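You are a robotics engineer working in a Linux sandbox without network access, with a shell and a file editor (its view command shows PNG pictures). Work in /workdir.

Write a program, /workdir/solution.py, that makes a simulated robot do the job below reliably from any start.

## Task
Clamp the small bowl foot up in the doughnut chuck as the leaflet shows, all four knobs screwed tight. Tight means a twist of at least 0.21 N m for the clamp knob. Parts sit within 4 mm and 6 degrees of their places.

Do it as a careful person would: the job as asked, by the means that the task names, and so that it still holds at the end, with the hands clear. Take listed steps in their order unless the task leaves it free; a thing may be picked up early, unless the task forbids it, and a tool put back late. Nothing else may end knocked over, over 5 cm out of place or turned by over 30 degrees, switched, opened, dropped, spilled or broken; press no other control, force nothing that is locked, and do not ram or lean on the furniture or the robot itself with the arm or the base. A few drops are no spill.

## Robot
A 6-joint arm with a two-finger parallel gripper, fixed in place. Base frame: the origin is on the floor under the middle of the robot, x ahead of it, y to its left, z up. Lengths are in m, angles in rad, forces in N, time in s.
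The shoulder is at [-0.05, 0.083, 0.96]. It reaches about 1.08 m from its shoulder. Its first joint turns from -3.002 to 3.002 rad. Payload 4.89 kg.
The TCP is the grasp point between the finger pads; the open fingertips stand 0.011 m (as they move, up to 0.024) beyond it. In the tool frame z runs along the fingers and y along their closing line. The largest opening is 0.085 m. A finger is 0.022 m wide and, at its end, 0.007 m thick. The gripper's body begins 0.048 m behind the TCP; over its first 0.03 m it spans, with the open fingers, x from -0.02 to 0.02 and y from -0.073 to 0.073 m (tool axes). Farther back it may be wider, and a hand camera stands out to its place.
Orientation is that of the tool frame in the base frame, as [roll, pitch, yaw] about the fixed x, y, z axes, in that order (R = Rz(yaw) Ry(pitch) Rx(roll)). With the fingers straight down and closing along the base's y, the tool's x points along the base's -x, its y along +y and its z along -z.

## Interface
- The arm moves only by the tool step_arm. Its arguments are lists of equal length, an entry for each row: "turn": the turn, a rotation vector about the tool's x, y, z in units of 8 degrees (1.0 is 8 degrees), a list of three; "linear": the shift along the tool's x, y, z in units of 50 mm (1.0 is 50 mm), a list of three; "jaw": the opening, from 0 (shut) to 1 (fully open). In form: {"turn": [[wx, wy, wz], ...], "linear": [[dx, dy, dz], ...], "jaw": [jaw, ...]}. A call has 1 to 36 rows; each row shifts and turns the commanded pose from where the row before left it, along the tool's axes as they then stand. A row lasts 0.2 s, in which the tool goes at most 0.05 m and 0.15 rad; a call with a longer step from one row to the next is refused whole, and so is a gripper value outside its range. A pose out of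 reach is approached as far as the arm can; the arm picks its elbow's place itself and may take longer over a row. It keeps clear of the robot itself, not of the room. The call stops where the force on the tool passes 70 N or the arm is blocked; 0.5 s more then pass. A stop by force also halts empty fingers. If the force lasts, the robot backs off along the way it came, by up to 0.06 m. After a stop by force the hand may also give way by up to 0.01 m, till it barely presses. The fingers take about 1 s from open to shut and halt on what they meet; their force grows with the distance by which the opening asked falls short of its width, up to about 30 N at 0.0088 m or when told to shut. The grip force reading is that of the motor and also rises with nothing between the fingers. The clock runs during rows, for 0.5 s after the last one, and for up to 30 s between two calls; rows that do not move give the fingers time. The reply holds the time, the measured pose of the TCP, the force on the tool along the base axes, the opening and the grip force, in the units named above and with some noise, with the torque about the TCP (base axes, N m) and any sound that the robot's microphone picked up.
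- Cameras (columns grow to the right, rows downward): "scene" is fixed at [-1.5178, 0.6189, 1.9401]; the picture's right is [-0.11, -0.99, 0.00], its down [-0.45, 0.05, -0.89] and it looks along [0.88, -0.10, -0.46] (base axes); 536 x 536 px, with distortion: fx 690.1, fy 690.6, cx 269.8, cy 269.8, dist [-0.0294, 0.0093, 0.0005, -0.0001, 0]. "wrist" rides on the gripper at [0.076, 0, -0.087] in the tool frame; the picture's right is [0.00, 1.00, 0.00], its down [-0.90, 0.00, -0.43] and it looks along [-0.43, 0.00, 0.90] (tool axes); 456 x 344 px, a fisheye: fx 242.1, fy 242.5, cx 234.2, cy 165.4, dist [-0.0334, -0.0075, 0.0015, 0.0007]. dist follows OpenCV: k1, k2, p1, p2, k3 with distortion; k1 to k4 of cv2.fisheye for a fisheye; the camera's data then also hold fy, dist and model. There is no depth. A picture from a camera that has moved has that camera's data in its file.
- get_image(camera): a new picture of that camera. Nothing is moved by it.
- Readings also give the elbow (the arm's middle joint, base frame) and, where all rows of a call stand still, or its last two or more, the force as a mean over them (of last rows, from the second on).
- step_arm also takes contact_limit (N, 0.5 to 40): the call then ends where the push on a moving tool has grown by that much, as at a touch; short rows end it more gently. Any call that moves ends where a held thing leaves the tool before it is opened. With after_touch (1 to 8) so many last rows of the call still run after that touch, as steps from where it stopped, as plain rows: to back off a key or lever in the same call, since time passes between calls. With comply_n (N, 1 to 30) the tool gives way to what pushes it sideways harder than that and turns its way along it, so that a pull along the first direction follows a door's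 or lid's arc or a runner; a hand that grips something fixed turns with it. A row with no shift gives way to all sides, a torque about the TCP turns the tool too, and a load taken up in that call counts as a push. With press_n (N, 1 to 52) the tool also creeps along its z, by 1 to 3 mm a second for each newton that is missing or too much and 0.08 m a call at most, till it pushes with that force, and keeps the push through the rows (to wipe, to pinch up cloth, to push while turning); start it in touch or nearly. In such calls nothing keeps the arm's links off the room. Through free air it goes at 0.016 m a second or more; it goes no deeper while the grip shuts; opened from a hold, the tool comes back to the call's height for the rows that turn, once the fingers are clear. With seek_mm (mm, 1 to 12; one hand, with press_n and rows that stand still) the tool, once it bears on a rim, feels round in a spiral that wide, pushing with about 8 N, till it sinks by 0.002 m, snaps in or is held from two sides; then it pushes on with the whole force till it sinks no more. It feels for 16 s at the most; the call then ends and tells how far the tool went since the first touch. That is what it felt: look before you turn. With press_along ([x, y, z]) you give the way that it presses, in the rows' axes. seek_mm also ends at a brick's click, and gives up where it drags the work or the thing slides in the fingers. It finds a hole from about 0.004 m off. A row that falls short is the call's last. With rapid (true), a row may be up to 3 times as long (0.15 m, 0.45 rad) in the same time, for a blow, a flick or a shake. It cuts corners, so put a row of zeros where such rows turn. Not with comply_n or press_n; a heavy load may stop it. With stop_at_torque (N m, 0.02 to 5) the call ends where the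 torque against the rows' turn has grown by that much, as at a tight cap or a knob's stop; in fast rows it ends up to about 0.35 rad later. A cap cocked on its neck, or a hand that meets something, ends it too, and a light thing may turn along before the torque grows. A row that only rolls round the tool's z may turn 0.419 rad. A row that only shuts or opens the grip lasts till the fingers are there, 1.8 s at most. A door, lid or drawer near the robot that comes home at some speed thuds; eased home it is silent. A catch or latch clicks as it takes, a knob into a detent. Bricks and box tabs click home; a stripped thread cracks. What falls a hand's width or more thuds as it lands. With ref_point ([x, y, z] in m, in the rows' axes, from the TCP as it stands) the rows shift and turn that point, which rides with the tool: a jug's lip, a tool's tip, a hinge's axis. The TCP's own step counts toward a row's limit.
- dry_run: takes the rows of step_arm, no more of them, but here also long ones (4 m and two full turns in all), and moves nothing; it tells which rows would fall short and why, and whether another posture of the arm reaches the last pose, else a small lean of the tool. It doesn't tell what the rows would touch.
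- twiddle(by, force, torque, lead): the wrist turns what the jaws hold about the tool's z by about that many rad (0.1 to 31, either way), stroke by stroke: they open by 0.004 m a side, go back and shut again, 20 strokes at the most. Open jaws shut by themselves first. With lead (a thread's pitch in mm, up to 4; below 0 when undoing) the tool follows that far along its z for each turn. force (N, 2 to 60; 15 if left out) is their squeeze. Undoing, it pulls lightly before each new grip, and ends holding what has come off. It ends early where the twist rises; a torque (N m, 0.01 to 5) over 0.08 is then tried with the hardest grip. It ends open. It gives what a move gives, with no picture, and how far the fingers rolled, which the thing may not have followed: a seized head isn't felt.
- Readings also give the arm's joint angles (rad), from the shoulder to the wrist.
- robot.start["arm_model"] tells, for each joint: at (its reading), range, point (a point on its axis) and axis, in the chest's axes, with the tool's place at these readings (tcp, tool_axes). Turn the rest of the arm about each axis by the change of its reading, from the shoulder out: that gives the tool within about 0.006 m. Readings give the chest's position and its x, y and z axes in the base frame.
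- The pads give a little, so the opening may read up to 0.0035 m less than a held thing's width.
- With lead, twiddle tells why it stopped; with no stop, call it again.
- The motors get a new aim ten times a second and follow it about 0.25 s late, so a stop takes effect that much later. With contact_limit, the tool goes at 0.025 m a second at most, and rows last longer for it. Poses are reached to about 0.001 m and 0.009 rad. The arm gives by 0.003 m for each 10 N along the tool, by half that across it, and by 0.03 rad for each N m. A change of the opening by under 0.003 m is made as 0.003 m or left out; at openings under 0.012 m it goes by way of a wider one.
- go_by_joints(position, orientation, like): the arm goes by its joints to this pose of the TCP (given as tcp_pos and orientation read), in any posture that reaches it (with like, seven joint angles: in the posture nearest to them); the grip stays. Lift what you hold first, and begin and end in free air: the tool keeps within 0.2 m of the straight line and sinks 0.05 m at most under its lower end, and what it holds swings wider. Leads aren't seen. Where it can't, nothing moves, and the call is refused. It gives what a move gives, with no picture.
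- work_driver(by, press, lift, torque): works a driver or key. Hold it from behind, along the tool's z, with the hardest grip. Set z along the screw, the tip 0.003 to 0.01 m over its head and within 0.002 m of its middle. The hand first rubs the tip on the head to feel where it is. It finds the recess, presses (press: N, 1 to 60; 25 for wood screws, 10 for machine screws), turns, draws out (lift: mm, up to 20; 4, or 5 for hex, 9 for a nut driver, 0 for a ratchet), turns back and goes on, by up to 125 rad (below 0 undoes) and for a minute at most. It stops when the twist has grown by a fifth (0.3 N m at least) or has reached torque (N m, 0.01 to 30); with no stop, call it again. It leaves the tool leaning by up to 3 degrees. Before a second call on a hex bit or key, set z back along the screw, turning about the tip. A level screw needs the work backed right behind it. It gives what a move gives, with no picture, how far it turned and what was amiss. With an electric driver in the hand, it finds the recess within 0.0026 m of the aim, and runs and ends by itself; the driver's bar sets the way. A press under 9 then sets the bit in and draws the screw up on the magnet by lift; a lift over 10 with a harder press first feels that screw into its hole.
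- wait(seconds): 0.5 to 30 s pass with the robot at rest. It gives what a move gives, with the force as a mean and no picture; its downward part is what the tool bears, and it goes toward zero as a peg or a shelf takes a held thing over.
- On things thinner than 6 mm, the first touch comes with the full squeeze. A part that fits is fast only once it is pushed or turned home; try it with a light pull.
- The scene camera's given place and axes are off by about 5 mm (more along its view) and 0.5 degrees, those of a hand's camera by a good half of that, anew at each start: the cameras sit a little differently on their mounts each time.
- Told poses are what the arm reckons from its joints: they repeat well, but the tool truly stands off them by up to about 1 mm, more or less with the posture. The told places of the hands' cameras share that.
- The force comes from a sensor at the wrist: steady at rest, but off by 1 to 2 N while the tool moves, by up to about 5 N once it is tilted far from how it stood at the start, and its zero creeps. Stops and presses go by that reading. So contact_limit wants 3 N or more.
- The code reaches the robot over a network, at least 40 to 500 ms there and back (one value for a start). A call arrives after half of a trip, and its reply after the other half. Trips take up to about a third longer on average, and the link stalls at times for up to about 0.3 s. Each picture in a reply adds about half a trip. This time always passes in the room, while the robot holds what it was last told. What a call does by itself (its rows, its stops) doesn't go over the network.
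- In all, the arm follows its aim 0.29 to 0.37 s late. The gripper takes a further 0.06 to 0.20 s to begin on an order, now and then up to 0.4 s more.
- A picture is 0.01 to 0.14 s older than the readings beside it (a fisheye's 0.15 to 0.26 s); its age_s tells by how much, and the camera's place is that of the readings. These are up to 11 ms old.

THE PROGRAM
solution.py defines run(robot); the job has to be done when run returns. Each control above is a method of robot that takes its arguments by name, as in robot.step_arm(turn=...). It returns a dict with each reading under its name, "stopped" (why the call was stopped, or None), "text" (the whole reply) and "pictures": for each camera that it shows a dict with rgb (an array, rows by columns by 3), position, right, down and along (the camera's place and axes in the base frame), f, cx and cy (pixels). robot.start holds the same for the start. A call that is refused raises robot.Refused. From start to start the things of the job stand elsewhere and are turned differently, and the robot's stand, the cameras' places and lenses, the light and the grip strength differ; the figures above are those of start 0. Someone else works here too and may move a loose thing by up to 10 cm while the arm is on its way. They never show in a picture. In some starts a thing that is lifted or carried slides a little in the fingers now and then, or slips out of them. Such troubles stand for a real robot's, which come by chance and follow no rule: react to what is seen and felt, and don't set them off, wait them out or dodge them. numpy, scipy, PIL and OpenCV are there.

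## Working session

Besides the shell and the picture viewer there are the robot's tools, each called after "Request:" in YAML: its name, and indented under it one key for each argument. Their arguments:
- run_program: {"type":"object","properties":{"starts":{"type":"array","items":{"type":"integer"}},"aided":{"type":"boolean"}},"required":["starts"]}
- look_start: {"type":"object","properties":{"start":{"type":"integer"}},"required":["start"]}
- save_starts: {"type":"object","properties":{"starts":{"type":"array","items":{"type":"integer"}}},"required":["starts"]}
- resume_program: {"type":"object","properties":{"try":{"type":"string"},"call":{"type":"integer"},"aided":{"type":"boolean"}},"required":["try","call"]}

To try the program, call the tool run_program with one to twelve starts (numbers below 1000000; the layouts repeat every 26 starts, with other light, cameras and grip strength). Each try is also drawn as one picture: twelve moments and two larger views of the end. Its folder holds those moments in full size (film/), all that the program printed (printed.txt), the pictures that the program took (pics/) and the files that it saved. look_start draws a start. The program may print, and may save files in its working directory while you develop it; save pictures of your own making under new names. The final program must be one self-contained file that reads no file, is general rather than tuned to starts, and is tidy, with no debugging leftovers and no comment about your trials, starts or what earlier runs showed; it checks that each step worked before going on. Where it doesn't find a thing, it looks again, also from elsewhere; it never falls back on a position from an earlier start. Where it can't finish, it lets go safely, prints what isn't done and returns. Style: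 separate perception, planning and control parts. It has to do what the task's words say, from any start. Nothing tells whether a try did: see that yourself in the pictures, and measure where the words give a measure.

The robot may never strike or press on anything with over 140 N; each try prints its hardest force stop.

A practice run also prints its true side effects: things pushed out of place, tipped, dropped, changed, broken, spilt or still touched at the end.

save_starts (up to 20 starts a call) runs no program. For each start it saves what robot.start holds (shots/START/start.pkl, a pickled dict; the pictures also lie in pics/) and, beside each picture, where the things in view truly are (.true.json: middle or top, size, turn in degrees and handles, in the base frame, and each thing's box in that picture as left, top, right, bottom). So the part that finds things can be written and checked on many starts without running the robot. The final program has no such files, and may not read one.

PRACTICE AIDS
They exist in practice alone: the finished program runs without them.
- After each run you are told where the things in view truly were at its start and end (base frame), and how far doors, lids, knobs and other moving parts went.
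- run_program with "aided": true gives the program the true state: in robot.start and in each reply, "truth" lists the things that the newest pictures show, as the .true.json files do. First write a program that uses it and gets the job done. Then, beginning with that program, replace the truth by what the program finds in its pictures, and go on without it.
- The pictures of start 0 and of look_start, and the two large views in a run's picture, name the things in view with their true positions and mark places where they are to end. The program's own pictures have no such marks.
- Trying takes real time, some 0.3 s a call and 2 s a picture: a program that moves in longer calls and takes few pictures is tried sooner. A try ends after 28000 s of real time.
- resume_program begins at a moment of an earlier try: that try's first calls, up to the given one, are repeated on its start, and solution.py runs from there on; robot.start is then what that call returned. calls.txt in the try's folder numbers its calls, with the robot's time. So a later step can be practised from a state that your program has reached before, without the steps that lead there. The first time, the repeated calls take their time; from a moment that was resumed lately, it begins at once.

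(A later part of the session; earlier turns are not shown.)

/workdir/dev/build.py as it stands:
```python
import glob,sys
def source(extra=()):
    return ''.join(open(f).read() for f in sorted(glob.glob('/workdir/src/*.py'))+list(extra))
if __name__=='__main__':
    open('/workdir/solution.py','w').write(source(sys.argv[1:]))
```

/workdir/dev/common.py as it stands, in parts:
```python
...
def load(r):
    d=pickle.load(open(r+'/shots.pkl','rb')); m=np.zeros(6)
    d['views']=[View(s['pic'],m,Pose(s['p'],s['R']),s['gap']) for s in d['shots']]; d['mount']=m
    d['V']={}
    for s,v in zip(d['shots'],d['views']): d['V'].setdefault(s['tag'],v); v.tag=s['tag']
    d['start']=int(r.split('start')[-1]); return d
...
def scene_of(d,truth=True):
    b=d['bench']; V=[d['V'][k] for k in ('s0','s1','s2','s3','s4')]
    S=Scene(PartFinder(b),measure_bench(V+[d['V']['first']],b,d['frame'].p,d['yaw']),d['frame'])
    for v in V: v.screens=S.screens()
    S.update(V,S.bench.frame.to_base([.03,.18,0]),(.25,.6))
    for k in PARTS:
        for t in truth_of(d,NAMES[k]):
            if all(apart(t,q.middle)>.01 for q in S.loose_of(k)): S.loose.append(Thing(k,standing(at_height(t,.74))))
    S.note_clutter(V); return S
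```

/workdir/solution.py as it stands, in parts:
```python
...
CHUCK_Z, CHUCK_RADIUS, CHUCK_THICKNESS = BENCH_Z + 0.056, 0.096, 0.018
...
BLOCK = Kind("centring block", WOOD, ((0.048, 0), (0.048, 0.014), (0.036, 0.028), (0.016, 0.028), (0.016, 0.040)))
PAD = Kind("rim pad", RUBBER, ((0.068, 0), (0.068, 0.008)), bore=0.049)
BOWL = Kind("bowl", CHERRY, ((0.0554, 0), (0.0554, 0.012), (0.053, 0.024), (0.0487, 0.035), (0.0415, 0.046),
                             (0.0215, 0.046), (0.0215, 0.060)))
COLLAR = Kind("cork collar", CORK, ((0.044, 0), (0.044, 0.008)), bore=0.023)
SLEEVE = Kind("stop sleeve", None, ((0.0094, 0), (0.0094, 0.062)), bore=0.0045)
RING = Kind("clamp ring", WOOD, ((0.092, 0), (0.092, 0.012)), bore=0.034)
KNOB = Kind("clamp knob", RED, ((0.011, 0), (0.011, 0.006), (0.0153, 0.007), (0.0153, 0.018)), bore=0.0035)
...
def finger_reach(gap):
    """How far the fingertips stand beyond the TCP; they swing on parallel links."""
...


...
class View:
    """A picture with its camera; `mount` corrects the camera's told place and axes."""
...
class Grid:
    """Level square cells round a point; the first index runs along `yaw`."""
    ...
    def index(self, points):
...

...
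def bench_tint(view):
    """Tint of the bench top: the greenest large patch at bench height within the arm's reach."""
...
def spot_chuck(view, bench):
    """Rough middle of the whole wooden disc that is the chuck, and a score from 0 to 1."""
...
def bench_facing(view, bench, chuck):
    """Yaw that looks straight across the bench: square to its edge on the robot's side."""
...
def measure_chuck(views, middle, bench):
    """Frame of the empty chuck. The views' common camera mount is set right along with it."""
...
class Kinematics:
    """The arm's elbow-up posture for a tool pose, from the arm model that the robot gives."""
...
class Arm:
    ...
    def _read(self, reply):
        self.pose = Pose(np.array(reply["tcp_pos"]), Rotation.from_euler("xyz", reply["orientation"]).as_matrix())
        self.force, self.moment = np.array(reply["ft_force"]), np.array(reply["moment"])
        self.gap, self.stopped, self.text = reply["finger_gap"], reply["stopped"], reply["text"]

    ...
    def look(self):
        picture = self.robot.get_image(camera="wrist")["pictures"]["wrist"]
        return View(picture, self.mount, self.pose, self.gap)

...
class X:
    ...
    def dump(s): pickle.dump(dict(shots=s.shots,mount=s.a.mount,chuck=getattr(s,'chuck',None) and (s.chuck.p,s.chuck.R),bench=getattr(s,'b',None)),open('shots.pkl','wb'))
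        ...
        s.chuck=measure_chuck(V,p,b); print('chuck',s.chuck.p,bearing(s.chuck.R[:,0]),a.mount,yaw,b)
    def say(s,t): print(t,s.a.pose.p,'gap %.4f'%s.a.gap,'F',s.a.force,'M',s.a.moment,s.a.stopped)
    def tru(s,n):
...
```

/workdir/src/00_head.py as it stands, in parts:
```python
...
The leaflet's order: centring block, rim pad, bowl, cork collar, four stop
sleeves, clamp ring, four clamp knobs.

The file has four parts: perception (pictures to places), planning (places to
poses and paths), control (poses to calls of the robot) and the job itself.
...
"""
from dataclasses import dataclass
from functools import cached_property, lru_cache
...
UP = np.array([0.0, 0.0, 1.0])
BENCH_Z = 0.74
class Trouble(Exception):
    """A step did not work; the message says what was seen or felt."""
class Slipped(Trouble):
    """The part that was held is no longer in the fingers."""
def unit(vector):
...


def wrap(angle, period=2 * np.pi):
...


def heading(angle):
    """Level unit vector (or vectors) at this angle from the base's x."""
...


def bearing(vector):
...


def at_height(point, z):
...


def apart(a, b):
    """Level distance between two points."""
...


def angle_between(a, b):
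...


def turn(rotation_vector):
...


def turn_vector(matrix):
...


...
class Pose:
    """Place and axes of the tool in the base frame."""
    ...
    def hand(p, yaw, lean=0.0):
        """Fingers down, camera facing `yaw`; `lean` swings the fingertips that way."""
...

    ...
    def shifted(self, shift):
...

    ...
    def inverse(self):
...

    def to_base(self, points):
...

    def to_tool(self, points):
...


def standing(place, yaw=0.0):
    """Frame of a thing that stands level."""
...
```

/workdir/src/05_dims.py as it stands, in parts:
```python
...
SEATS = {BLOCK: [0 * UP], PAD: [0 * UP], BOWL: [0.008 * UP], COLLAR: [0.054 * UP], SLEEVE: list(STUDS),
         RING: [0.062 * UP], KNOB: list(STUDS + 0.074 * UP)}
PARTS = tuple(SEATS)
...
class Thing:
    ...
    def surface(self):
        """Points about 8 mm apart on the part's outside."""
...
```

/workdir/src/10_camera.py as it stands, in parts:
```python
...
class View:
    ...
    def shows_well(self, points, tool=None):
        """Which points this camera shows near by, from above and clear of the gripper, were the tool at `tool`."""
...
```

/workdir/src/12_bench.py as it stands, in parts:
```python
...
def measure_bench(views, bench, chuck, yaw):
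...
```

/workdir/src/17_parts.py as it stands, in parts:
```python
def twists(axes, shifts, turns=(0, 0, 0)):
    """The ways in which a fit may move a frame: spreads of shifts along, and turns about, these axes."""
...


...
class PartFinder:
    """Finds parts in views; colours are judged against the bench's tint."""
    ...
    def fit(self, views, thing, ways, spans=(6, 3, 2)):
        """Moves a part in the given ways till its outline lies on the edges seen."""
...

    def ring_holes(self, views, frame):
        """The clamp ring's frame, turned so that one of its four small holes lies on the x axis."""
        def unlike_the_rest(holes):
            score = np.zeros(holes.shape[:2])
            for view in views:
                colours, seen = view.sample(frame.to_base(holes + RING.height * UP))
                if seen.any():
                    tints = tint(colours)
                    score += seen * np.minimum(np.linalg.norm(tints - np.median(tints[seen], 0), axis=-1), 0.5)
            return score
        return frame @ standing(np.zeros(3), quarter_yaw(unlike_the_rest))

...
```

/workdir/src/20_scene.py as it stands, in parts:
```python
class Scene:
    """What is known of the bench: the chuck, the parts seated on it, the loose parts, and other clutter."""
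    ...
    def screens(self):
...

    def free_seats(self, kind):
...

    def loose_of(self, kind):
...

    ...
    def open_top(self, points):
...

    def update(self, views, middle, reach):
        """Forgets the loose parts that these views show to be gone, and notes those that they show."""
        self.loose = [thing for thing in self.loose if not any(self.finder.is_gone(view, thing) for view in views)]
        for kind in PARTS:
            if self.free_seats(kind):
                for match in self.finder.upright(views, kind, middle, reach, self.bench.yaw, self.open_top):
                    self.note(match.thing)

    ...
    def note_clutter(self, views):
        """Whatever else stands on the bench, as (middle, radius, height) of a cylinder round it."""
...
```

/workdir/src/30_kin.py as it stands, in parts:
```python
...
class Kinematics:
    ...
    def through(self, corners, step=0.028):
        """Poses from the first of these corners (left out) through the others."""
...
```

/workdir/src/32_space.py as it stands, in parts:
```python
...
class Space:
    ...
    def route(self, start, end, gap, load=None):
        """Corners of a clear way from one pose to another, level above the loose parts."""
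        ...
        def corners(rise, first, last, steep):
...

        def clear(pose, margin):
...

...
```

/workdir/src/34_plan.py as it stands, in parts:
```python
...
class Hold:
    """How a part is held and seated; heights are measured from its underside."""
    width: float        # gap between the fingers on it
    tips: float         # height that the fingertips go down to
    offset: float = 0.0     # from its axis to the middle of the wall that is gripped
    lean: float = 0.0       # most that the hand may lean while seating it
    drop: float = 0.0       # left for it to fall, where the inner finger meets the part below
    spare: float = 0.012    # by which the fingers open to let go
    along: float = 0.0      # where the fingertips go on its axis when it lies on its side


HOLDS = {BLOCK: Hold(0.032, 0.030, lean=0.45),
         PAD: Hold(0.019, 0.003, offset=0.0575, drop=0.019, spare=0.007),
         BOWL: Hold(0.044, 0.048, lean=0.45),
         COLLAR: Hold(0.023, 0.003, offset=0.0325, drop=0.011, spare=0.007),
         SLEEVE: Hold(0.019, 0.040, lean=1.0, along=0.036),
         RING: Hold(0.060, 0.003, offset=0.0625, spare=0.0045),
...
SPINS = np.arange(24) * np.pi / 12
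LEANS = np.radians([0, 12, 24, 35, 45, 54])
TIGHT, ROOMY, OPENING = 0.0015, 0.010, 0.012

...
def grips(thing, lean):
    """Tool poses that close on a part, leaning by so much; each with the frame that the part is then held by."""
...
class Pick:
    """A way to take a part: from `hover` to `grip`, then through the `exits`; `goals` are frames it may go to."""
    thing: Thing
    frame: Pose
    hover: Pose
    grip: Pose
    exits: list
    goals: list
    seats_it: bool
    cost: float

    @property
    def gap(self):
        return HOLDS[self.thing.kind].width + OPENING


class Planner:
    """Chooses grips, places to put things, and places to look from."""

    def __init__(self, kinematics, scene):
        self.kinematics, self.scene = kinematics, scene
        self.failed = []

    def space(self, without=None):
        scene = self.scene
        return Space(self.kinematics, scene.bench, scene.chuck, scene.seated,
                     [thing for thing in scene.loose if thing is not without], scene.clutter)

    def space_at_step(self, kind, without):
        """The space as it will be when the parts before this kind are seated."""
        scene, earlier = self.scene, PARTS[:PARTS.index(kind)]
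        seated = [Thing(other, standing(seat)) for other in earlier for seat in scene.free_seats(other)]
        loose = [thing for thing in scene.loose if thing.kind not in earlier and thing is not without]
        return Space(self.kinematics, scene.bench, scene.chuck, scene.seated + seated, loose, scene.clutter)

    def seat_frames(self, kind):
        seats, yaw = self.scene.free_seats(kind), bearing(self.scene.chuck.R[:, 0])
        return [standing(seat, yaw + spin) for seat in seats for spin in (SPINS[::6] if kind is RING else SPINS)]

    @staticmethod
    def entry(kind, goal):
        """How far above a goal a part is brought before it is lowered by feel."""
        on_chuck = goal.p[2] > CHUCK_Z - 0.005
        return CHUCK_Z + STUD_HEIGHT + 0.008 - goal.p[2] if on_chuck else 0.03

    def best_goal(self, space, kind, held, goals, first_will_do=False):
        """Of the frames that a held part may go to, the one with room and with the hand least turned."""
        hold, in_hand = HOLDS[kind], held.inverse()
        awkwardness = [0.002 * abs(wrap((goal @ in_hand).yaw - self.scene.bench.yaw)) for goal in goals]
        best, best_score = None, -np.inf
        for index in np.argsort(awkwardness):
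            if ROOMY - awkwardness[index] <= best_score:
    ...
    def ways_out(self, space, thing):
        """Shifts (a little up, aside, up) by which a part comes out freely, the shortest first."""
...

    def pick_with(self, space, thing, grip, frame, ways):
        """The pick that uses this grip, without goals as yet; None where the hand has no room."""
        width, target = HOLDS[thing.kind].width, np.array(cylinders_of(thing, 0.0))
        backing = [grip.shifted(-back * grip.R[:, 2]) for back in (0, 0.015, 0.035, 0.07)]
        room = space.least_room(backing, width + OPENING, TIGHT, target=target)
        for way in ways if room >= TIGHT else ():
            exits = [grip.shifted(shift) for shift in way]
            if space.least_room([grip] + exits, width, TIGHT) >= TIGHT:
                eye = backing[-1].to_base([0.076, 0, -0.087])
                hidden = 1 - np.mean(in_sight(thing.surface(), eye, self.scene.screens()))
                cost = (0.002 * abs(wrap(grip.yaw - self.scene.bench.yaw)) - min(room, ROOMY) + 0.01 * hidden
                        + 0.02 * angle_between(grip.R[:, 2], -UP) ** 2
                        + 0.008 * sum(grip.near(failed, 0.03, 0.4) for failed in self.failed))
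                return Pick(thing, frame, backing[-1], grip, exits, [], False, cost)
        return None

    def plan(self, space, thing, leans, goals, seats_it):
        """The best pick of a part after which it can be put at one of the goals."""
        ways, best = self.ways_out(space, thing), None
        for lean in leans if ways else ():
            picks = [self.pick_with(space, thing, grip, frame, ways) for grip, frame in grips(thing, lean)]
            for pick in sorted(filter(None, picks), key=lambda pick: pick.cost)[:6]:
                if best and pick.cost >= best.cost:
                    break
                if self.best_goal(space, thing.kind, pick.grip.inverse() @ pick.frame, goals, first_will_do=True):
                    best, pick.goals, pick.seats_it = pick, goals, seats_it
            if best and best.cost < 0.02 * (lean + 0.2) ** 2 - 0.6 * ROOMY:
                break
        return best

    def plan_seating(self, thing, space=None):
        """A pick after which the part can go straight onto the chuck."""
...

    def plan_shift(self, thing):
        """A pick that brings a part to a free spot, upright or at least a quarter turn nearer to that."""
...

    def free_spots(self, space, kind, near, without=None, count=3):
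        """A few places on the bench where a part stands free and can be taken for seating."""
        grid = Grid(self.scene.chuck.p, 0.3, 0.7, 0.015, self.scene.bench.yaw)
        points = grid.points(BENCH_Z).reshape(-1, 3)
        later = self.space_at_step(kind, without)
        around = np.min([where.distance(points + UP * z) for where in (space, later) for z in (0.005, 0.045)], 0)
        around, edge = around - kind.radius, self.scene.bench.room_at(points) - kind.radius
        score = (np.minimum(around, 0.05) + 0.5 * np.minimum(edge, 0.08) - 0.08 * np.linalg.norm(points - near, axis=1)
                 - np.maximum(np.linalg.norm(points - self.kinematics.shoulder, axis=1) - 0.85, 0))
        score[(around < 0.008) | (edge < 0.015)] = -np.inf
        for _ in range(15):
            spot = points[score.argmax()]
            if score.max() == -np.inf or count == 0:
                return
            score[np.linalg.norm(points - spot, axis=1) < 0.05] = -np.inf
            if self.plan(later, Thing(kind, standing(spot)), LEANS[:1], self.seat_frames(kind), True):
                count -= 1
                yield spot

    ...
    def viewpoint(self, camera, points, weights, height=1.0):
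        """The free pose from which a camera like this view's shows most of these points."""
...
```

```bash
cd /workdir; cat dev/x0.py | tail -12; cat runs/016_start22/printed.txt | cut -c1-330 | tail -40; python3 - <<'EOF'
import pickle
d=pickle.load(open('/workdir/runs/013_start22/shots.pkl','rb'))
for t in d['shots'][-1]['truth'][:3]: print(t)
print(d['shots'][-1]['pic'].keys())
EOF
```

```text
        held=a.pose.inverse()@f
        a.move(a.aim.shifted(UP*.03),.01); a.move(Pose(at_height(a.aim.p,.96),a.aim.R)); s.say('lifted'); v=s.look('held '+kind.name); s.tru(kind.name)
        R=a.pose.R; tw=np.array([np.r_[R[:,0]*.002,0,0,0],np.r_[R[:,1]*.002,0,0,0],np.r_[R[:,2]*.001,0,0,0]])
        g,m=fit_part([v],kind,a.pose@held,s.b,tw); h2=a.pose.inverse()@g
        print('   in hand',held.p,h2.p,len(m),'%.2f'%np.median(abs(m)),g.p)
        return h2
    def over(s,held,p,yaw):
        q=Pose.hand(np.zeros(3),yaw); s.goto(p-q.R@held.p,yaw,.98)
START={'arm_model': {'at': [0.86062, 0.03491, 0.0, 1.74411, 1.77832, 1.57062, 0.86202], 'range': [[-2.96706, 2.96706], [-1.65806, 1.95477], [0.0, 0.0], [0.03491, 2.86234], [-1.15192, 4.76475], [-2.96706, 2.96706], [-3.05433, 3.05433]], 'point': [[0.06, 0.0, 0.0], [-0.0446, 0.09, 0.0], [-0.0446, 0.09, 0.0], [0.0643, 0.0158, 0.4247], [0.3144, 0.3066, 0.3438], [0.2181, 0.3894, 0.3438], [0.2833, 0.4652, 0.2437]], 'axis': [[0.0, 0.0, 1.0], [-0.7583, 0.652, 0.0], [0.0, 0.0, 0.0], [-0.7583, 0.652, 0.0], [0.7583, -0.652, 0.0], [-0.652, -0.7583, 0.0005], [-0.0004, -0.0003, -1.0]], 'slides': [False, False, False, False, False, False, False], 'tcp': [0.2832, 0.4652, 0.1017], 'tool_axes': [[-1.0, 0.0013, 0.0004], [0.0013, 1.0, -0.0003], [-0.0004, -0.0003, -1.0]]}, 'chest position': [0.0002, 0.0, 0.96]}
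def resume(robot):
    x=X(robot); x.a.mount[:]=[0.0014197908136242266, 0.00045056091730481595, 0.0007115405528151369, 0.0008194190479034252, 0.0020484751679219456, -0.0006973349202958206]; x.chuck=Pose(np.array([0.5854948946964659, 0.3762999258264097, 0.7960372979899143]),np.array([[0.9999999562957227, -0.0002956493743632556, 0.0], [0.0002956493743632556, 0.9999999562957227, 0.0], [0.0, 0.0, 1.0]])); x.b=np.array([-0.014743804931640625, -0.13336420059204102, 4.851592063903809]); x.yaw=np.pi/4
    return x
clamp knob at [0.3531 0.4728 0.74  ] told [0.353 0.473 0.74 ] 66 0.31
grip [0.3532 0.4728 0.7687] gap 0.0320 F [ 0.3 -0.6  0. ] M [0.07 0.05 0.01] None
lifted [0.3524 0.4722 0.9596] gap 0.0320 F [ 0.2 -0.3 -1.3] M [ 0.04  0.02 -0.01] None
   truth clamp knob [0.352, 0.472, 0.94] tilt 0 yaw 133.0 [0.931, 0.949]
   in hand [0.0001 0.     0.0287] [0.0031 0.0001 0.023 ] 29 0.59 [0.3501 0.4701 0.9366]
--- off (0, 0)
down [0.5857 0.4554 0.9071] gap 0.0320 F [ 0.3 -0.8 -0.3] M [0.05 0.02 0.03] stopped in row 4: the force on the tool changed by as much as was asked; the commanded pose now lies on the row's line, as far along as the tool got
   truth clamp knob [0.585, 0.455, 0.887] tilt 0 yaw 133.0 [0.878, 0.896]
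seek [0.5858 0.4552 0.9067] gap 0.0320 F [-0.4  0.7  0.2] M [-0.01  0.03  0.03] stopped in row 2: it sank and bears again, or is held from two sides; the commanded pose is now the measured one
['time_s: 442.5', 'mean force: [1.37, -2.06, 7.02]', 'the tool went since the first touch: [0.0001, -0.0002, -0.0003]'] time_s: 436.0
   truth clamp knob [0.585, 0.455, 0.887] tilt 0 yaw 133.0 [0.878, 0.896]
up [0.5858 0.4553 0.9069] gap 0.0320 F [-0.4 -0.9 -0.3] M [0.03 0.13 0.01] stopped in row 4: the force on the tool changed by as much as was asked; the commanded pose now lies on the row's line, as far along as the tool got
   truth clamp knob [0.585, 0.455, 0.887] tilt 0 yaw 133.0 [0.878, 0.896]
TW {'by': 3, 'force': 15, 'torque': 0.3, 'lead': 1.25} [0.5852 0.4544 0.9063] 3.002 3 0.0476 None
   truth clamp knob [0.585, 0.455, 0.887] tilt 0 yaw -38.0 [0.877, 0.896]
TW {'by': 6, 'force': 15, 'torque': 0.3, 'lead': 1.25} [0.5851 0.4541 0.9049] 6.004 4 0.0476 None
   truth clamp knob [0.585, 0.455, 0.885] tilt 0 yaw -22.0 [0.876, 0.895]
{'name': 'centring block', 'centre': [0.586, 0.377, 0.816], 'size': [0.096, 0.096, 0.04], 'yaw': -45.0, 'tilt': 0, 'foot_top_z': [0.796, 0.836]}
{'name': 'rim pad', 'centre': [0.586, 0.376, 0.8], 'size': [0.136, 0.136, 0.008], 'yaw': -103.0, 'tilt': 0, 'foot_top_z': [0.796, 0.804]}
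{'name': 'small tenoned bowl', 'centre': [0.587, 0.377, 0.834], 'size': [0.112, 0.112, 0.06], 'yaw': 67.0, 'tilt': 0, 'foot_top_z': [0.804, 0.864]}
dict_keys(['position', 'right', 'down', 'along', 'f', 'cx', 'cy', 'fy', 'dist', 'model', 'age_s', 'rgb'])
```

```bash
cd /workdir; cat > src/40_arm.py <<'EOF'


# --------------------------------------------------------------------- control

class Arm:
    """Moves the tool; keeps track of the pose last commanded and of whether the fingers hold something."""

    OPEN, ROWS = 0.085, 36

    def __init__(self, robot, kinematics):
        self.robot, self.kinematics = robot, kinematics
        self.mount, self.held_width = np.zeros(6), 0.0
        self._read(robot.start)
        self.aim, self.jaw = self.pose, min(self.gap / self.OPEN, 1.0)

    def _read(self, reply):
        self.pose = Pose(np.array(reply["tcp_pos"]), Rotation.from_euler("xyz", reply["orientation"]).as_matrix())
        self.gap, self.stopped = reply["finger_gap"], reply["stopped"] or ""

    def _rows(self, poses, **options):
        turns, shifts, last = [], [], self.aim
        for pose in poses:
            turns.append((turn_vector(last.R.T @ pose.R) / np.radians(8)).tolist())
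            shifts.append((last.to_tool(pose.p) / 0.05).tolist())
            last = pose
        self._read(self.robot.step_arm(turn=turns, linear=shifts, jaw=[self.jaw] * len(poses), **options))
        self.aim = self.pose if self.stopped else last
        if self.held_width and (self.gap < self.held_width / 3 or "left the tool" in self.stopped):
            self.held_width = 0.0
            raise Slipped("the part left the fingers")

    def _follow(self, poses):
        """Through these poses in free air, and at rest in the last."""
        poses = poses + [poses[-1]] * 2
        for first in range(0, len(poses), self.ROWS):
            self._rows(poses[first:first + self.ROWS])
            if self.stopped:
                raise Trouble(f"the arm was {self.stopped}")
        # In free air the tool stands within one motor step of what was commanded.
        shift, twist = self.pose.p - self.aim.p, turn_vector(self.pose.R @ self.aim.R.T)
        self.aim = Pose(self.pose.p - np.clip(shift, -0.0007, 0.0007),
                        turn(twist - np.clip(twist, -0.006, 0.006)) @ self.aim.R)

    def travel(self, *corners, step=0.028):
        for way in (corners, corners[-1:]):
            self._follow(self.kinematics.through([self.aim, *way], step) or [self.aim])
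            if self.pose.near(corners[-1], 0.003, 0.03):
                return
        raise Trouble("the arm fell short of its pose")

    def align(self, pose, point):
        """Goes to a near pose, and trims till this point of the tool frame stands plumb over its place."""
        self.travel(pose, step=0.01)
        for _ in range(3):
            miss = at_height(pose.to_base(point) - self.pose.to_base(point), 0.0)
            if np.linalg.norm(miss) < 0.0006:
                return
            self._follow([self.aim.shifted(0.7 * miss)])

    def feel(self, shift, limit=4.0):
        """Straight along `shift` till the tool touches something; True if it did."""
        start, count = self.aim, int(np.clip(np.ceil(np.linalg.norm(shift) / 0.004), 1, self.ROWS))
        self._rows([start.shifted(shift * (row + 1) / count) for row in range(count)], contact_limit=limit)
        if "row's line" in self.stopped:
            self.aim = start.shifted(unit(shift) * (unit(shift) @ (self.pose.p - start.p)))
        return bool(self.stopped)

    def creep(self, place, limit):
        """Straight to a place where there may be little room; a touch on the way is a trouble."""
        if np.linalg.norm(place - self.aim.p) > 0.0004 and self.feel(place - self.aim.p, limit):
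            raise Trouble("the hand touched something on its way")

    def seek(self):
        """Presses down lightly and feels round for the hole or peg that the held part should meet."""
        self._rows([self.aim] * 2, press_n=8, seek_mm=4, press_along=(-UP @ self.aim.R).tolist())
        self.aim = self.pose

    def open_to(self, gap):
        self.held_width, self.jaw = 0.0, min(gap / self.OPEN, 1.0)
        if abs(self.gap - gap) > 0.001:
            self._rows([self.aim] * 3)

    def shut_on(self, width):
        self.jaw = 0.0
        self._rows([self.aim] * 3)
        if not -0.005 < self.gap - width < 0.003:
            raise Trouble(f"the fingers shut to {self.gap * 1000:.0f} mm instead of {width * 1000:.0f} mm")
        self.held_width = self.gap

    def screw(self, angle, torque, lead):
        """Turns what is between the fingers; returns the angle rolled and whether the torque was reached."""
        reply = self.robot.twiddle(by=angle, force=15, torque=torque, lead=lead * 1000)
        self._read(reply)
        self.aim, self.held_width, self.jaw = self.pose, 0.0, min(self.gap / self.OPEN, 1.0)
        if "shut on nothing" in reply["text"]:
            raise Slipped("the knob left the fingers")
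        return abs(reply.get("fingers rolled", 0.0)), "rose to the torque" in reply["text"]

    def look(self):
        picture = self.robot.get_image(camera="wrist")["pictures"]["wrist"]
        return View(picture, self.mount, self.pose, self.gap)
EOF
python3 - <<'EOF'
p='/workdir/src/34_plan.py'; s=open(p).read()
s=s.replace("TIGHT, ROOMY, OPENING = 0.0015, 0.010, 0.012","ROOMY, OPENING = 0.010, 0.012").replace("TIGHT","self.least")
s=s.replace("        self.failed = []\n","        self.failed, self.least = [], 0.001\n")
s=s.replace('''    """Chooses grips, places to put things, and places to look from."""
''','''    """Chooses grips, places to put things, and places to look from.

    `least` is the room that the hand must have beyond the margins of the obstacles;
    grips near the `failed` ones are shunned.
    """
''')
s=s.replace('''                        + 0.02 * angle_between(grip.R[:, 2], -UP) ** 2
''','''                        + self.lean_cost(angle_between(grip.R[:, 2], -UP))
''')
s=s.replace("best.cost < 0.02 * (lean + 0.2) ** 2 - 0.6 * ROOMY","best.cost < self.lean_cost(lean + 0.2) - 0.8 * ROOMY")
s=s.replace('''    def pick_with(''','''    @staticmethod
    def lean_cost(lean):
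        return 0.015 * lean + 0.02 * lean ** 2

    def pick_with(''')
s=s.replace("best, pick.goals, pick.seats_it = pick, goals, seats_it","best = replace(pick, lean=lean, goals=goals, seats_it=seats_it)")
s=s.replace("return Pick(thing, frame, backing[-1], grip, exits, [], False, cost)","return Pick(thing, frame, backing[-1], grip, exits, cost)")
s=s.replace('''    goals: list
    seats_it: bool
    cost: float
''','''    cost: float
    lean: float = 0.0
    goals: tuple = ()
    seats_it: bool = False
''')
s=s.replace('''    def free_spots(''','''    def next_pick(self, kind):
        """The best way to get on with the parts of this kind."""
        for self.least, plan in product((0.001, -0.002), (self.plan_seating, self.plan_shift)):
            picks = [pick for pick in map(plan, self.scene.loose_of(kind)) if pick]
            if picks:
                return min(picks, key=lambda pick: pick.cost)
        raise Trouble(f"the hand has no room to take the {kind.name}")

    def early_shift(self):
        """A pick that moves a small part away from the chuck, if it could not be taken there in its turn."""
        for self.least, thing in product((0.001, -0.002), self.scene.loose_of(KNOB) + self.scene.loose_of(SLEEVE)):
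            if apart(thing.middle, self.scene.chuck.p) < 0.2:
                pick = not self.plan_seating(thing, self.space_at_step(thing.kind, thing)) and self.plan_shift(thing)
                if pick:
                    return pick
        return None

    def adjusted(self, pick):
        """The same pick for the part's newest place; None if it has gone or the hand has no room any more."""
        thing, space = pick.thing, self.space(pick.thing)
        near = [(grip, frame) for grip, frame in grips(thing, pick.lean) if grip.near(pick.grip, 0.015, 0.15)]
        if thing not in self.scene.loose or not near:
            return None
        grip, frame = min(near, key=lambda choice: np.linalg.norm(choice[0].p - pick.grip.p))
        self.least -= 0.001
        fresh = self.pick_with(space, thing, grip, frame, self.ways_out(space, thing))
        return fresh and replace(fresh, lean=pick.lean, goals=pick.goals, seats_it=pick.seats_it)

    def free_spots(''')
s=s.replace('''    spare: float = 0.012    # by which the fingers open to let go
''','''    ease: float = 0.0       # by which the hand rises before it lets go
    spare: float = 0.012    # by which the fingers open to let go
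''').replace("drop=0.019, spare=0.007","drop=0.019, ease=0.004, spare=0.007").replace("drop=0.011, spare=0.007","drop=0.011, ease=0.0005, spare=0.007")
open(p,'w').write(s)
p='/workdir/src/00_head.py'; s=open(p).read()
s=s.replace("from dataclasses import dataclass","from dataclasses import dataclass, replace")
open(p,'w').write(s)
p='/workdir/src/17_parts.py'; s=open(p).read()
s=s.replace('''    def ring_holes(''','''    def fit_held(self, view, load):
        """Fit of a part that is held at about `load` (in the tool frame); it may have slid or swung there."""
        kind, tool = load.kind, view.tool
        if kind in (PAD, COLLAR, RING):
            ways = twists(tool.R, (0.004, 0.002, 0.004), (0.03, 0.05, 0.04))
        else:
            ways = twists(tool.R, (0.003, 0.0005, 0.003), (0, 0.04, 0))
        return self.fit([view], Thing(kind, tool @ load.frame), ways)

    def fit_free(self, views, thing):
        """Fit of a part that may sit a little off, high or askew."""
        return self.fit(views, thing, twists(np.eye(3), (0.005, 0.005, 0.004), (0.05, 0.05, 0)))

    def ring_holes(''')
open(p,'w').write(s)
EOF
cat > src/50_job.py <<'EOF'


# --------------------------------------------------------------------- the job

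class Job:
    """Takes the leaflet's steps in their order, checks each, and mends what goes wrong."""

    TORQUE, LEAD, THREAD = 0.32, 0.00125, 0.008

    def __init__(self, robot):
        self.start, self.kinematics = robot.start, Kinematics(robot.start)
        self.arm = Arm(robot, self.kinematics)
        self.scene = self.planner = self.camera = None
        self.load, self.last_seen = None, None

    def do(self):
        self.survey()
        self.persist(self.clear_chuck_side)
        for kind in PARTS:
            self.persist(lambda: self.seat_all(kind))
        self.persist(self.check_knobs)
        self.stand_clear()

    def persist(self, step, tries=10):
        for left in reversed(range(tries)):
            try:
                return step()
            except Trouble as trouble:
                if not left:
                    raise
                print(f"Trying again: {trouble}.")
                self.free_hand()

    # Looking

    def look(self):
        view = self.arm.look()
        view.screens = self.scene.screens()
        return view

    def sight_chuck(self):
        """Rough place of the chuck, from the first pictures or from turning the hand where it stands."""
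        arm, home = self.arm, self.arm.pose
        views = [View(self.start["pictures"]["scene"]), View(self.start["pictures"]["wrist"], arm.mount, home, arm.gap)]
        for swerve in (0, 0.9, -0.9, None):
            tinted = [(view, bench_tint(view)) for view in views]
            middle, score = max([spot_chuck(*pair) for pair in tinted if pair[1] is not None] + [(None, 0.0)],
                                key=lambda found: found[1])
            if score > 0.3:
                return middle
            if swerve is not None:
                arm.travel(Pose.hand(home.p, bearing(home.p) + swerve, 0.3))
                views = [arm.look()]
        raise Trouble("the chuck is nowhere in sight")

    def survey(self):
        """Measures chuck and bench from several sides, and notes all that stands on the bench."""
        arm, middle = self.arm, self.sight_chuck()
        arm.open_to(arm.OPEN)
        arm.travel(Pose.hand(at_height(middle - 0.12 * heading(bearing(middle)), 1.1), bearing(middle)))
        first = arm.look()
        green = bench_tint(first)
        if green is None:
            raise Trouble("no bench in view")
        middle = spot_chuck(first, green)[0]
        yaw = bench_facing(first, green, middle)
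        around, views = standing(at_height(middle, 0.0), yaw), []
        for place, swerve in (((0, -0.2, 1.0), 0), ((0.01, -0.02, 0.96), -1.2), ((0.03, 0, 0.94), 0),
                              ((0.01, 0.02, 0.96), 1.2), ((0, 0.2, 1.0), 0), ((0, 0.45, 1.0), 0)):
            arm.travel(Pose.hand(around.to_base(place), yaw + swerve))
            views.append(arm.look())
        chuck = measure_chuck(views[:5], middle, green)
        self.scene = Scene(PartFinder(green), measure_bench(views + [first], green, chuck.p, yaw), chuck)
        self.planner, self.camera = Planner(self.kinematics, self.scene), views[-1]
        for view in views:
            view.screens = self.scene.screens()
        self.scene.update(views)
        self.scene.note_clutter(views)

    def search(self, kinds):
        """Looks from new places, first round where a part was last seen, till none of these kinds is missing."""
        scene, unseen = self.scene, None
        for _ in range(14):
            missing = [kind for kind in scene.missing() if kind in kinds]
            if not missing:
                return
            if unseen is None:
                points = scene.bench_points() + UP * max(kind.height for kind in missing)
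                unseen = np.full(len(points), 0.1)
                if self.last_seen is not None:
                    unseen += np.exp(-np.sum((points - self.last_seen)[:, :2] ** 2, 1) / 0.15 ** 2)
            pose = self.planner.viewpoint(self.camera, points, unseen)
            if pose is None:
                break
            self.go(pose)
            self.arm.open_to(self.arm.OPEN)
            view = self.look()
            scene.update([view])
            unseen *= np.where(view.shows_well(points), 0.05, 0.9)
        raise Trouble("not found: " + ", ".join(kind.name for kind in missing))

    # Moving parts

    def go(self, pose):
        load = self.load and self.load.surface()
        self.arm.travel(*self.planner.space().route(self.arm.aim, pose, self.arm.gap, load)[1:])

    def take(self, pick):
        """Looks at the part once more, grips it and lifts it clear."""
        arm, kind = self.arm, pick.thing.kind
        self.last_seen = pick.thing.middle
        self.go(pick.hover.shifted(0 * UP))
        arm.open_to(pick.gap)
        self.scene.update([self.look()], pick.thing.middle)
        pick = self.planner.adjusted(pick)
        if pick is None:
            raise Trouble(f"the {kind.name} is not where it was, or something has come in its way")
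        arm.travel(pick.hover, step=0.01)
        try:
            arm.creep(pick.grip.p, 6)
            arm.shut_on(HOLDS[kind].width)
        except Trouble:
            self.planner.failed.append(pick.grip)
            arm.open_to(pick.gap)
            arm.travel(pick.hover, step=0.012)
            raise
        finally:
            self.scene.loose.remove(pick.thing)
        self.load = Thing(kind, arm.pose.inverse() @ pick.frame)
        for pose in pick.exits[:-1]:
            arm.creep(pose.p, 15)
        arm.travel(pick.exits[-1], step=0.02)
        self.check_load()

    def check_load(self):
        """Measures anew how the part lies in the fingers."""
        match = self.scene.finder.fit_held(self.look(), self.load)
        if match.good:
            self.load = Thing(self.load.kind, self.arm.pose.inverse() @ match.thing.frame)

    def height_over(self, goal):
        return (self.arm.pose @ self.load.frame).p[2] - goal.p[2]

    def hover_over(self, goal, rise):
        self.arm.align((goal @ self.load.frame.inverse()).shifted(UP * rise), self.load.frame.p)

    def lower(self, goal, enough):
        """Lowers the part by feel; True if it came to rest no more than `enough` over the goal."""
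        for limit in (4, 6):
            touched = self.arm.feel(-UP * (self.height_over(goal) + 0.005), limit)
            if self.height_over(goal) < enough:
                return touched or self.arm.feel(-UP * 0.008)
        return False

    def bring(self, goals):
        """Carries the part to over the best of these frames, and returns that frame."""
        kind, held = self.load.kind, self.load.frame
        goal = self.planner.best_goal(self.planner.space(), kind, held, goals)
        if goal is None:
            raise Trouble(f"the hand has no room to put the {kind.name} down")
        self.go((goal @ held.inverse()).shifted(UP * self.planner.entry(kind, goal)))
        return goal

    def let_go(self, goal):
        arm, kind, hold = self.arm, self.load.kind, HOLDS[self.load.kind]
        rise = self.planner.entry(kind, goal) - self.height_over(goal)
        if goal.p[2] > CHUCK_Z - 0.005:
            arm.creep(arm.aim.p + hold.ease * UP, 15)
        self.load, self.last_seen = None, goal.p
        arm.open_to(hold.width + hold.spare)
        arm.creep(arm.aim.p + rise * UP, 10)

    def set_down(self, goals):
        """Puts the part on the bench."""
        kind, goal = self.load.kind, self.bring(goals)
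        if not self.lower(goal, 0.008):
            self.arm.creep(self.arm.aim.p + 0.02 * UP, 15)
            raise Trouble(f"the {kind.name} did not come down on the bench")
        self.let_go(goal)
        self.scene.loose.append(Thing(kind, goal))

    def free_hand(self):
        """After a trouble: whatever is still in the fingers goes back on the bench."""
        if self.load and self.arm.held_width:
            kind, place = self.load.kind, self.arm.pose.to_base(self.load.middle)
            for spot in self.planner.free_spots(self.planner.space(), kind, place):
                try:
                    return self.set_down([standing(spot, spin) for spin in SPINS])
                except Slipped:
                    break
                except Trouble as trouble:
                    print(f"Trying elsewhere: {trouble}.")
            else:
                raise Trouble(f"no place to put the {kind.name} down")
        if self.load:
            self.last_seen, self.load = self.arm.pose.to_base(self.load.middle), None

    # The leaflet's steps

    def clear_chuck_side(self):
        """Small parts that the growing stack would shut in are moved out beforehand."""
        for _ in range(8):
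            self.search(PARTS)
            pick = self.planner.early_shift()
            if pick is None:
                return
            self.take(pick)
            self.set_down(pick.goals)

    def seat_all(self, kind):
        shifts = 0
        while self.scene.free_seats(kind):
            self.search([kind])
            pick = self.planner.next_pick(kind)
            shifts += not pick.seats_it
            if shifts > 8:
                raise Trouble(f"the {kind.name} can't be brought to where it can be taken")
            self.take(pick)
            if pick.seats_it:
                self.seat(self.bring(pick.goals))
            else:
                self.set_down(pick.goals)

    def seat(self, goal):
        """Fits the held part onto its seat, which it hangs over, and checks the result."""
        kind = self.load.kind
        entry = self.planner.entry(kind, goal)
        for attempt in range(4):
            self.check_load()
            self.hover_over(goal, entry)
            if self.insert(goal):
                break
            self.arm.creep(self.arm.aim.p + UP * (entry - self.height_over(goal)), 15)
        else:
            raise Trouble(f"the {kind.name} does not go onto its seat")
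        if kind is KNOB:
            self.load, self.last_seen = None, goal.p
            self.tighten(goal.p, self.THREAD)
        else:
            self.let_go(goal)
        self.scene.seated.append(self.confirm(Thing(kind, goal)))

    def insert(self, goal):
        """Lowers the part onto its seat, feeling round if it lands on a pin or stud; True if it went on."""
        arm, kind = self.arm, self.load.kind
        for second in (False, True):
            if kind is KNOB:
                self.lower(goal, self.THREAD + 0.004)
                if arm.feel(UP * 0.005, 5):
                    return True
            elif self.lower(goal, HOLDS[kind].drop + 0.006):
                return True
            if second or kind not in (BLOCK, SLEEVE, KNOB):
                return False
            arm.seek()

    def tighten(self, seat, rise):
        """Screws down the knob between the fingers, which stands so far over its seat."""
        arm, tool_z = self.arm, seat[2] + HOLDS[KNOB].tips + finger_reach(HOLDS[KNOB].width)
        for _ in range(6):
            rolled, tight = arm.screw(20, self.TORQUE, self.LEAD)
            rise = max(rise - rolled * self.LEAD / (2 * np.pi), 0.0)
            if tight:
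                break
            arm.align(Pose.hand(at_height(seat, tool_z + rise), arm.pose.yaw), np.zeros(3))
        arm.creep(arm.aim.p + 0.03 * UP, 10)
        if not tight:
            raise Trouble("the knob does not get tight")

    def confirm(self, thing):
        """The part as a picture shows it on its seat."""
        match = self.scene.finder.fit_free([self.look()], thing)
        return thing

    def check_knobs(self):
        """Once all are on, each knob is tried again, crosswise."""
        hold, yaw = HOLDS[KNOB], self.scene.bench.yaw
        for seat in self.scene.chuck.to_base(SEATS[KNOB])[[0, 2, 1, 3]]:
            grip = Pose.hand(seat + UP * (hold.tips + finger_reach(hold.width)), yaw)
            self.go(grip.shifted(0.03 * UP))
            self.arm.creep(grip.p, 6)
            self.tighten(seat, 0.0)

    def stand_clear(self):
        bench = self.scene.bench
        self.go(Pose.hand(bench.frame.to_base([-0.12, 0.1, 0.32]), bench.yaw))

    def left_to_do(self):
        kinds = [kind for kind in PARTS if self.scene is None or self.scene.free_seats(kind)]
        return ", ".join(kind.name for kind in kinds) or "the last check of the knobs"


def run(robot):
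    job = Job(robot)
    try:
        job.do()
        print("Done: the bowl is clamped and all four knobs are tight.")
    except (Trouble, robot.Refused) as trouble:
        print(f"Stopped: {trouble}. Not done: {job.left_to_do()}.")
EOF
python3 - <<'EOF'
p='/workdir/src/20_scene.py'; s=open(p).read()
s=s.replace('''    def update(self, views, middle, reach):
        """Forgets the loose parts that these views show to be gone, and notes those that they show."""
''','''    def bench_points(self):
        """Points spread over the part of the bench top where the job's things can be."""
        points = Grid(self.bench.frame.to_base([0.03, 0.15, 0]), 0.25, 0.6, 0.02, self.bench.yaw).points(BENCH_Z)
        return points[self.open_top(points) & (np.linalg.norm((points - self.chuck.p)[..., :2], axis=-1) > 0.07)]

    def update(self, views, near=None):
        """Forgets the loose parts that these views show to be gone, and notes those that they show."""
        middle, reach = (self.bench.frame.to_base([0.03, 0.18, 0]), (0.25, 0.6)) if near is None else (near, (0.2, 0.2))
''')
open(p,'w').write(s)
EOF
cat > dev/hook.py <<'EOF'


import pickle, sys, time
np.set_printoptions(precision=4, suppress=True, linewidth=250)
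_run, _LOG, _SHOTS, _S = run, [], [], {}
_WORD = {BLOCK: 'block', PAD: 'pad', BOWL: 'bowl', COLLAR: 'collar', SLEEVE: 'stop sleeve', RING: 'clamp ring', KNOB: 'clamp knob'}
def _log(*a): _LOG.append('%3d %6.1f ' % (_S['n'], _S['t']) + ' '.join(str(x) for x in a))
def _pk(t): return (PARTS.index(t.kind), t.frame.p, t.frame.R)
class _R:
    def __init__(s, r): s.r, s.start, s.Refused = r, r.start, r.Refused
    def __getattr__(s, name):
        def f(**k):
            rep = getattr(s.r, name)(**k); _S['n'] += 1; _S['t'] = rep.get('time_s', _S['t']); _S['rep'] = rep
            if name != 'get_image':
                o = {a: b for a, b in k.items() if a not in ('turn', 'linear', 'jaw', 'press_along')}
                _log('  ', name[:4], len(k.get('jaw', [])), o or '', np.array(rep['tcp_pos']), 'gap %.4f' % rep['finger_gap'], 'F', np.round(rep['ft_force'], 1), (rep['stopped'] or '')[8:75],
                     ('M %s ' % rep['moment'] + rep['text'].split('elbow')[-1][28:260]) if name == 'twiddle' or 'seek_mm' in k else '', rep.get('sound', ''), rep.get('sounds', ''))
            return rep
        return f
def _truth(kind, p):
    T = [t for t in _S.get('truth') or [] if _WORD[kind] in t['name']]
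    if not T: return ''
    t = min(T, key=lambda t: np.linalg.norm(p - t['centre']))
    return 'fit-true %s tilt %s yaw %s' % (np.round((p - t['centre']) * 1000, 1), t['tilt'], t['yaw'])
def _wrap(cls, name, after=None, before=None):
    f = getattr(cls, name)
    def g(s, *a, **k):
        if before: before(s, *a)
        r = f(s, *a, **k)
        if after: after(s, r, *a)
        return r
    setattr(cls, name, g)
def _shot(s, v):
    rep = _S['rep']; _S['truth'] = rep.get('truth'); pic = dict(rep['pictures']['wrist']); pic['rgb'] = cv2.imencode('.png', pic['rgb'])[1]
    fr = sys._getframe(2); tag = fr.f_code.co_name if fr.f_code.co_name != 'look' else fr.f_back.f_code.co_name
    j = _S['job']
    _SHOTS.append(dict(n=_S['n'], tag=tag, pic=pic, p=s.pose.p, R=s.pose.R, gap=s.gap, truth=rep.get('truth'), load=j.load and _pk(j.load),
                       seated=j.scene and [_pk(t) for t in j.scene.seated], loose=j.scene and [_pk(t) for t in j.scene.loose]))
    _log('LOOK', len(_SHOTS) - 1, tag)
_wrap(Arm, 'look', _shot)
def _m(m): return 'hits %d share %.2f tilt %.1f yaw %.1f %s' % (m.hits, m.share, np.degrees(m.thing.tilt), np.degrees(bearing(m.thing.frame.R[:, 0])), _truth(m.thing.kind, m.thing.middle))
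_wrap(PartFinder, 'fit_held', lambda s, m, v, load: _log('HELD', load.kind.name, 'moved', np.round((v.tool.to_tool(m.thing.middle) - load.middle) * 1000, 1), _m(m)))
_wrap(PartFinder, 'fit_free', lambda s, m, v, t: _log('SEATED', t.kind.name, 'off', np.round((m.thing.middle - t.middle) * 1000, 1), _m(m)))
_wrap(Job, 'take', before=lambda s, p: _log('TAKE', p.thing.kind.name, np.round(s.scene.bench.frame.to_tool(p.thing.middle), 3), 'tilt %.0f lean %.0f yaw %.0f seats %s cost %.4f' % (np.degrees(p.thing.tilt), np.degrees(p.lean), np.degrees(wrap(p.grip.yaw - s.scene.bench.yaw)), p.seats_it, p.cost)))
_wrap(Planner, 'adjusted', lambda s, r, p: _log('ADJ', r and np.round((r.grip.p - p.grip.p) * 1000, 1), _truth(p.thing.kind, p.thing.middle)))
_wrap(Job, 'lower', lambda s, r, g, e: _log('LOWER', r, '%.1f mm' % (1000 * s.height_over(g))))
_wrap(Job, 'survey', lambda s, r: _log('SURVEY', s.scene.chuck.p, s.arm.mount, 'missing', [k.name for k in s.scene.missing()]))
_print = print
def print(*a):
    _log('PRINT', *a); _print('[%d]' % _S['n'], *a)
def run(robot):
    _S.update(n=0, t=0); init = Job.__init__
    def init2(s, r): init(s, r); _S['job'] = s
    Job.__init__ = init2; t0 = time.process_time()
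    try: _run(_R(robot))
    finally:
        j = _S['job']; sc = j.scene
        _print('calls', _S['n'], 'pics', len(_SHOTS), 'cpu %.0f' % (time.process_time() - t0))
        open('log.txt', 'w').write('\n'.join(_LOG) + '\n')
        pickle.dump(dict(shots=_SHOTS, mount=j.arm.mount, model={k: robot.start[k] for k in ('arm_model', 'chest position')},
                         scene=sc and dict(green=sc.finder.bench, chuck=(sc.chuck.p, sc.chuck.R), bench=(sc.bench.frame.p, sc.bench.frame.R, sc.bench.low, sc.bench.high, sc.bench.cards), clutter=sc.clutter)), open('shots.pkl', 'wb'))
EOF
sed -i 's/S.update(V,S.bench.frame.to_base(\[.03,.18,0\]),(.25,.6))/S.update(V)/' dev/common.py
python3 dev/build.py dev/hook.py && python3 -c "
import importlib.util,sys
exec(open('/workdir/solution.py').read()); print('ok')" 2>&1 | tail -3
```

```text
  File "<string>", line 1743, in print
  File "<string>", line 1700, in _log
KeyError: 'n'
```

Request:
run_program:
  starts: [22]
  aided: true

```text
start 22: the program ran to its end; ended at 448 s after 191 calls; force stops 0; side effects: chuck knob is still touched; picture: runs/018_start22/film.png
truly, at the start (base frame, m): centring block middle [0.717, 0.245, 0.76], turned -42.0 degrees; rim pad middle [0.303, 0.739, 0.744], turned -101.0 degrees; small tenoned bowl middle [0.536, 0.219, 0.77], turned 68.0 degrees; cork collar middle [0.155, 0.612, 0.744], turned -43.0 degrees; clamp ring middle [0.451, 0.56, 0.746], turned -45.0 degrees; stop sleeve middle [0.707, 0.096, 0.771], turned -37.0 degrees; stop sleeve middle [0.878, 0.327, 0.771], turned -124.0 degrees; stop sleeve middle [0.802, 0.301, 0.771], turned 51.0 degrees; stop sleeve middle [0.673, 0.149, 0.771], turned 78.0 degrees; clamp knob middle [0.455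, 0.352, 0.749], turned 0.0 degrees; clamp knob middle [0.415, 0.399, 0.749], turned 17.0 degrees; clamp knob middle [0.353, 0.473, 0.749], turned 133.0 degrees; clamp knob middle [0.239, 0.539, 0.749], turned -60.0 degrees
truly, at the end (base frame, m): rim pad middle [0.584, 0.376, 0.8], turned -100.0 degrees; small tenoned bowl middle [0.585, 0.376, 0.834], turned 68.0 degrees; clamp ring middle [0.585, 0.375, 0.864], turned -45.0 degrees; stop sleeve middle [0.586, 0.297, 0.827], turned -22.0 degrees; stop sleeve middle [0.506, 0.376, 0.827], turned -139.0 degrees; stop sleeve middle [0.586, 0.455, 0.827], turned 93.0 degrees; clamp knob middle [0.3, 0.599, 0.749], turned 58.0 degrees; clamp knob middle [0.415, 0.399, 0.749], turned 17.0 degrees; clamp knob middle [0.353, 0.473, 0.749], turned 133.0 degrees; clamp knob middle [0.24, 0.539, 0.819], turned -60.0 degrees; shaft guide middle [0.091, 0.751, 0.744], turned -45.0 degrees; mill spring middle [0.027, 0.772, 0.748], turned -45.0 degrees; brass spacer middle [0.098, 0.829, 0.744], turned -45.0 degrees; mill barrel middle [0.179, 0.868, 0.775], turned -45.0 degrees; ring burr middle [-0.005, 0.825, 0.749], turned -45.0 degrees; drive disc middle [0.069, 0.892, 0.744], turned -45.0 degrees
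[22] Trying again: the hand touched something on its way.
[191] Trying again: the hand has no room to put the clamp knob down.
[191] Trying elsewhere: the hand has no room to put the clamp knob down.
[191] Trying elsewhere: the hand has no room to put the clamp knob down.
[191] Trying elsewhere: the hand has no room to put the clamp knob down.
[191] Stopped: no place to put the clamp knob down. Not done: clamp knob.
calls 191 pics 50 cpu 20
```

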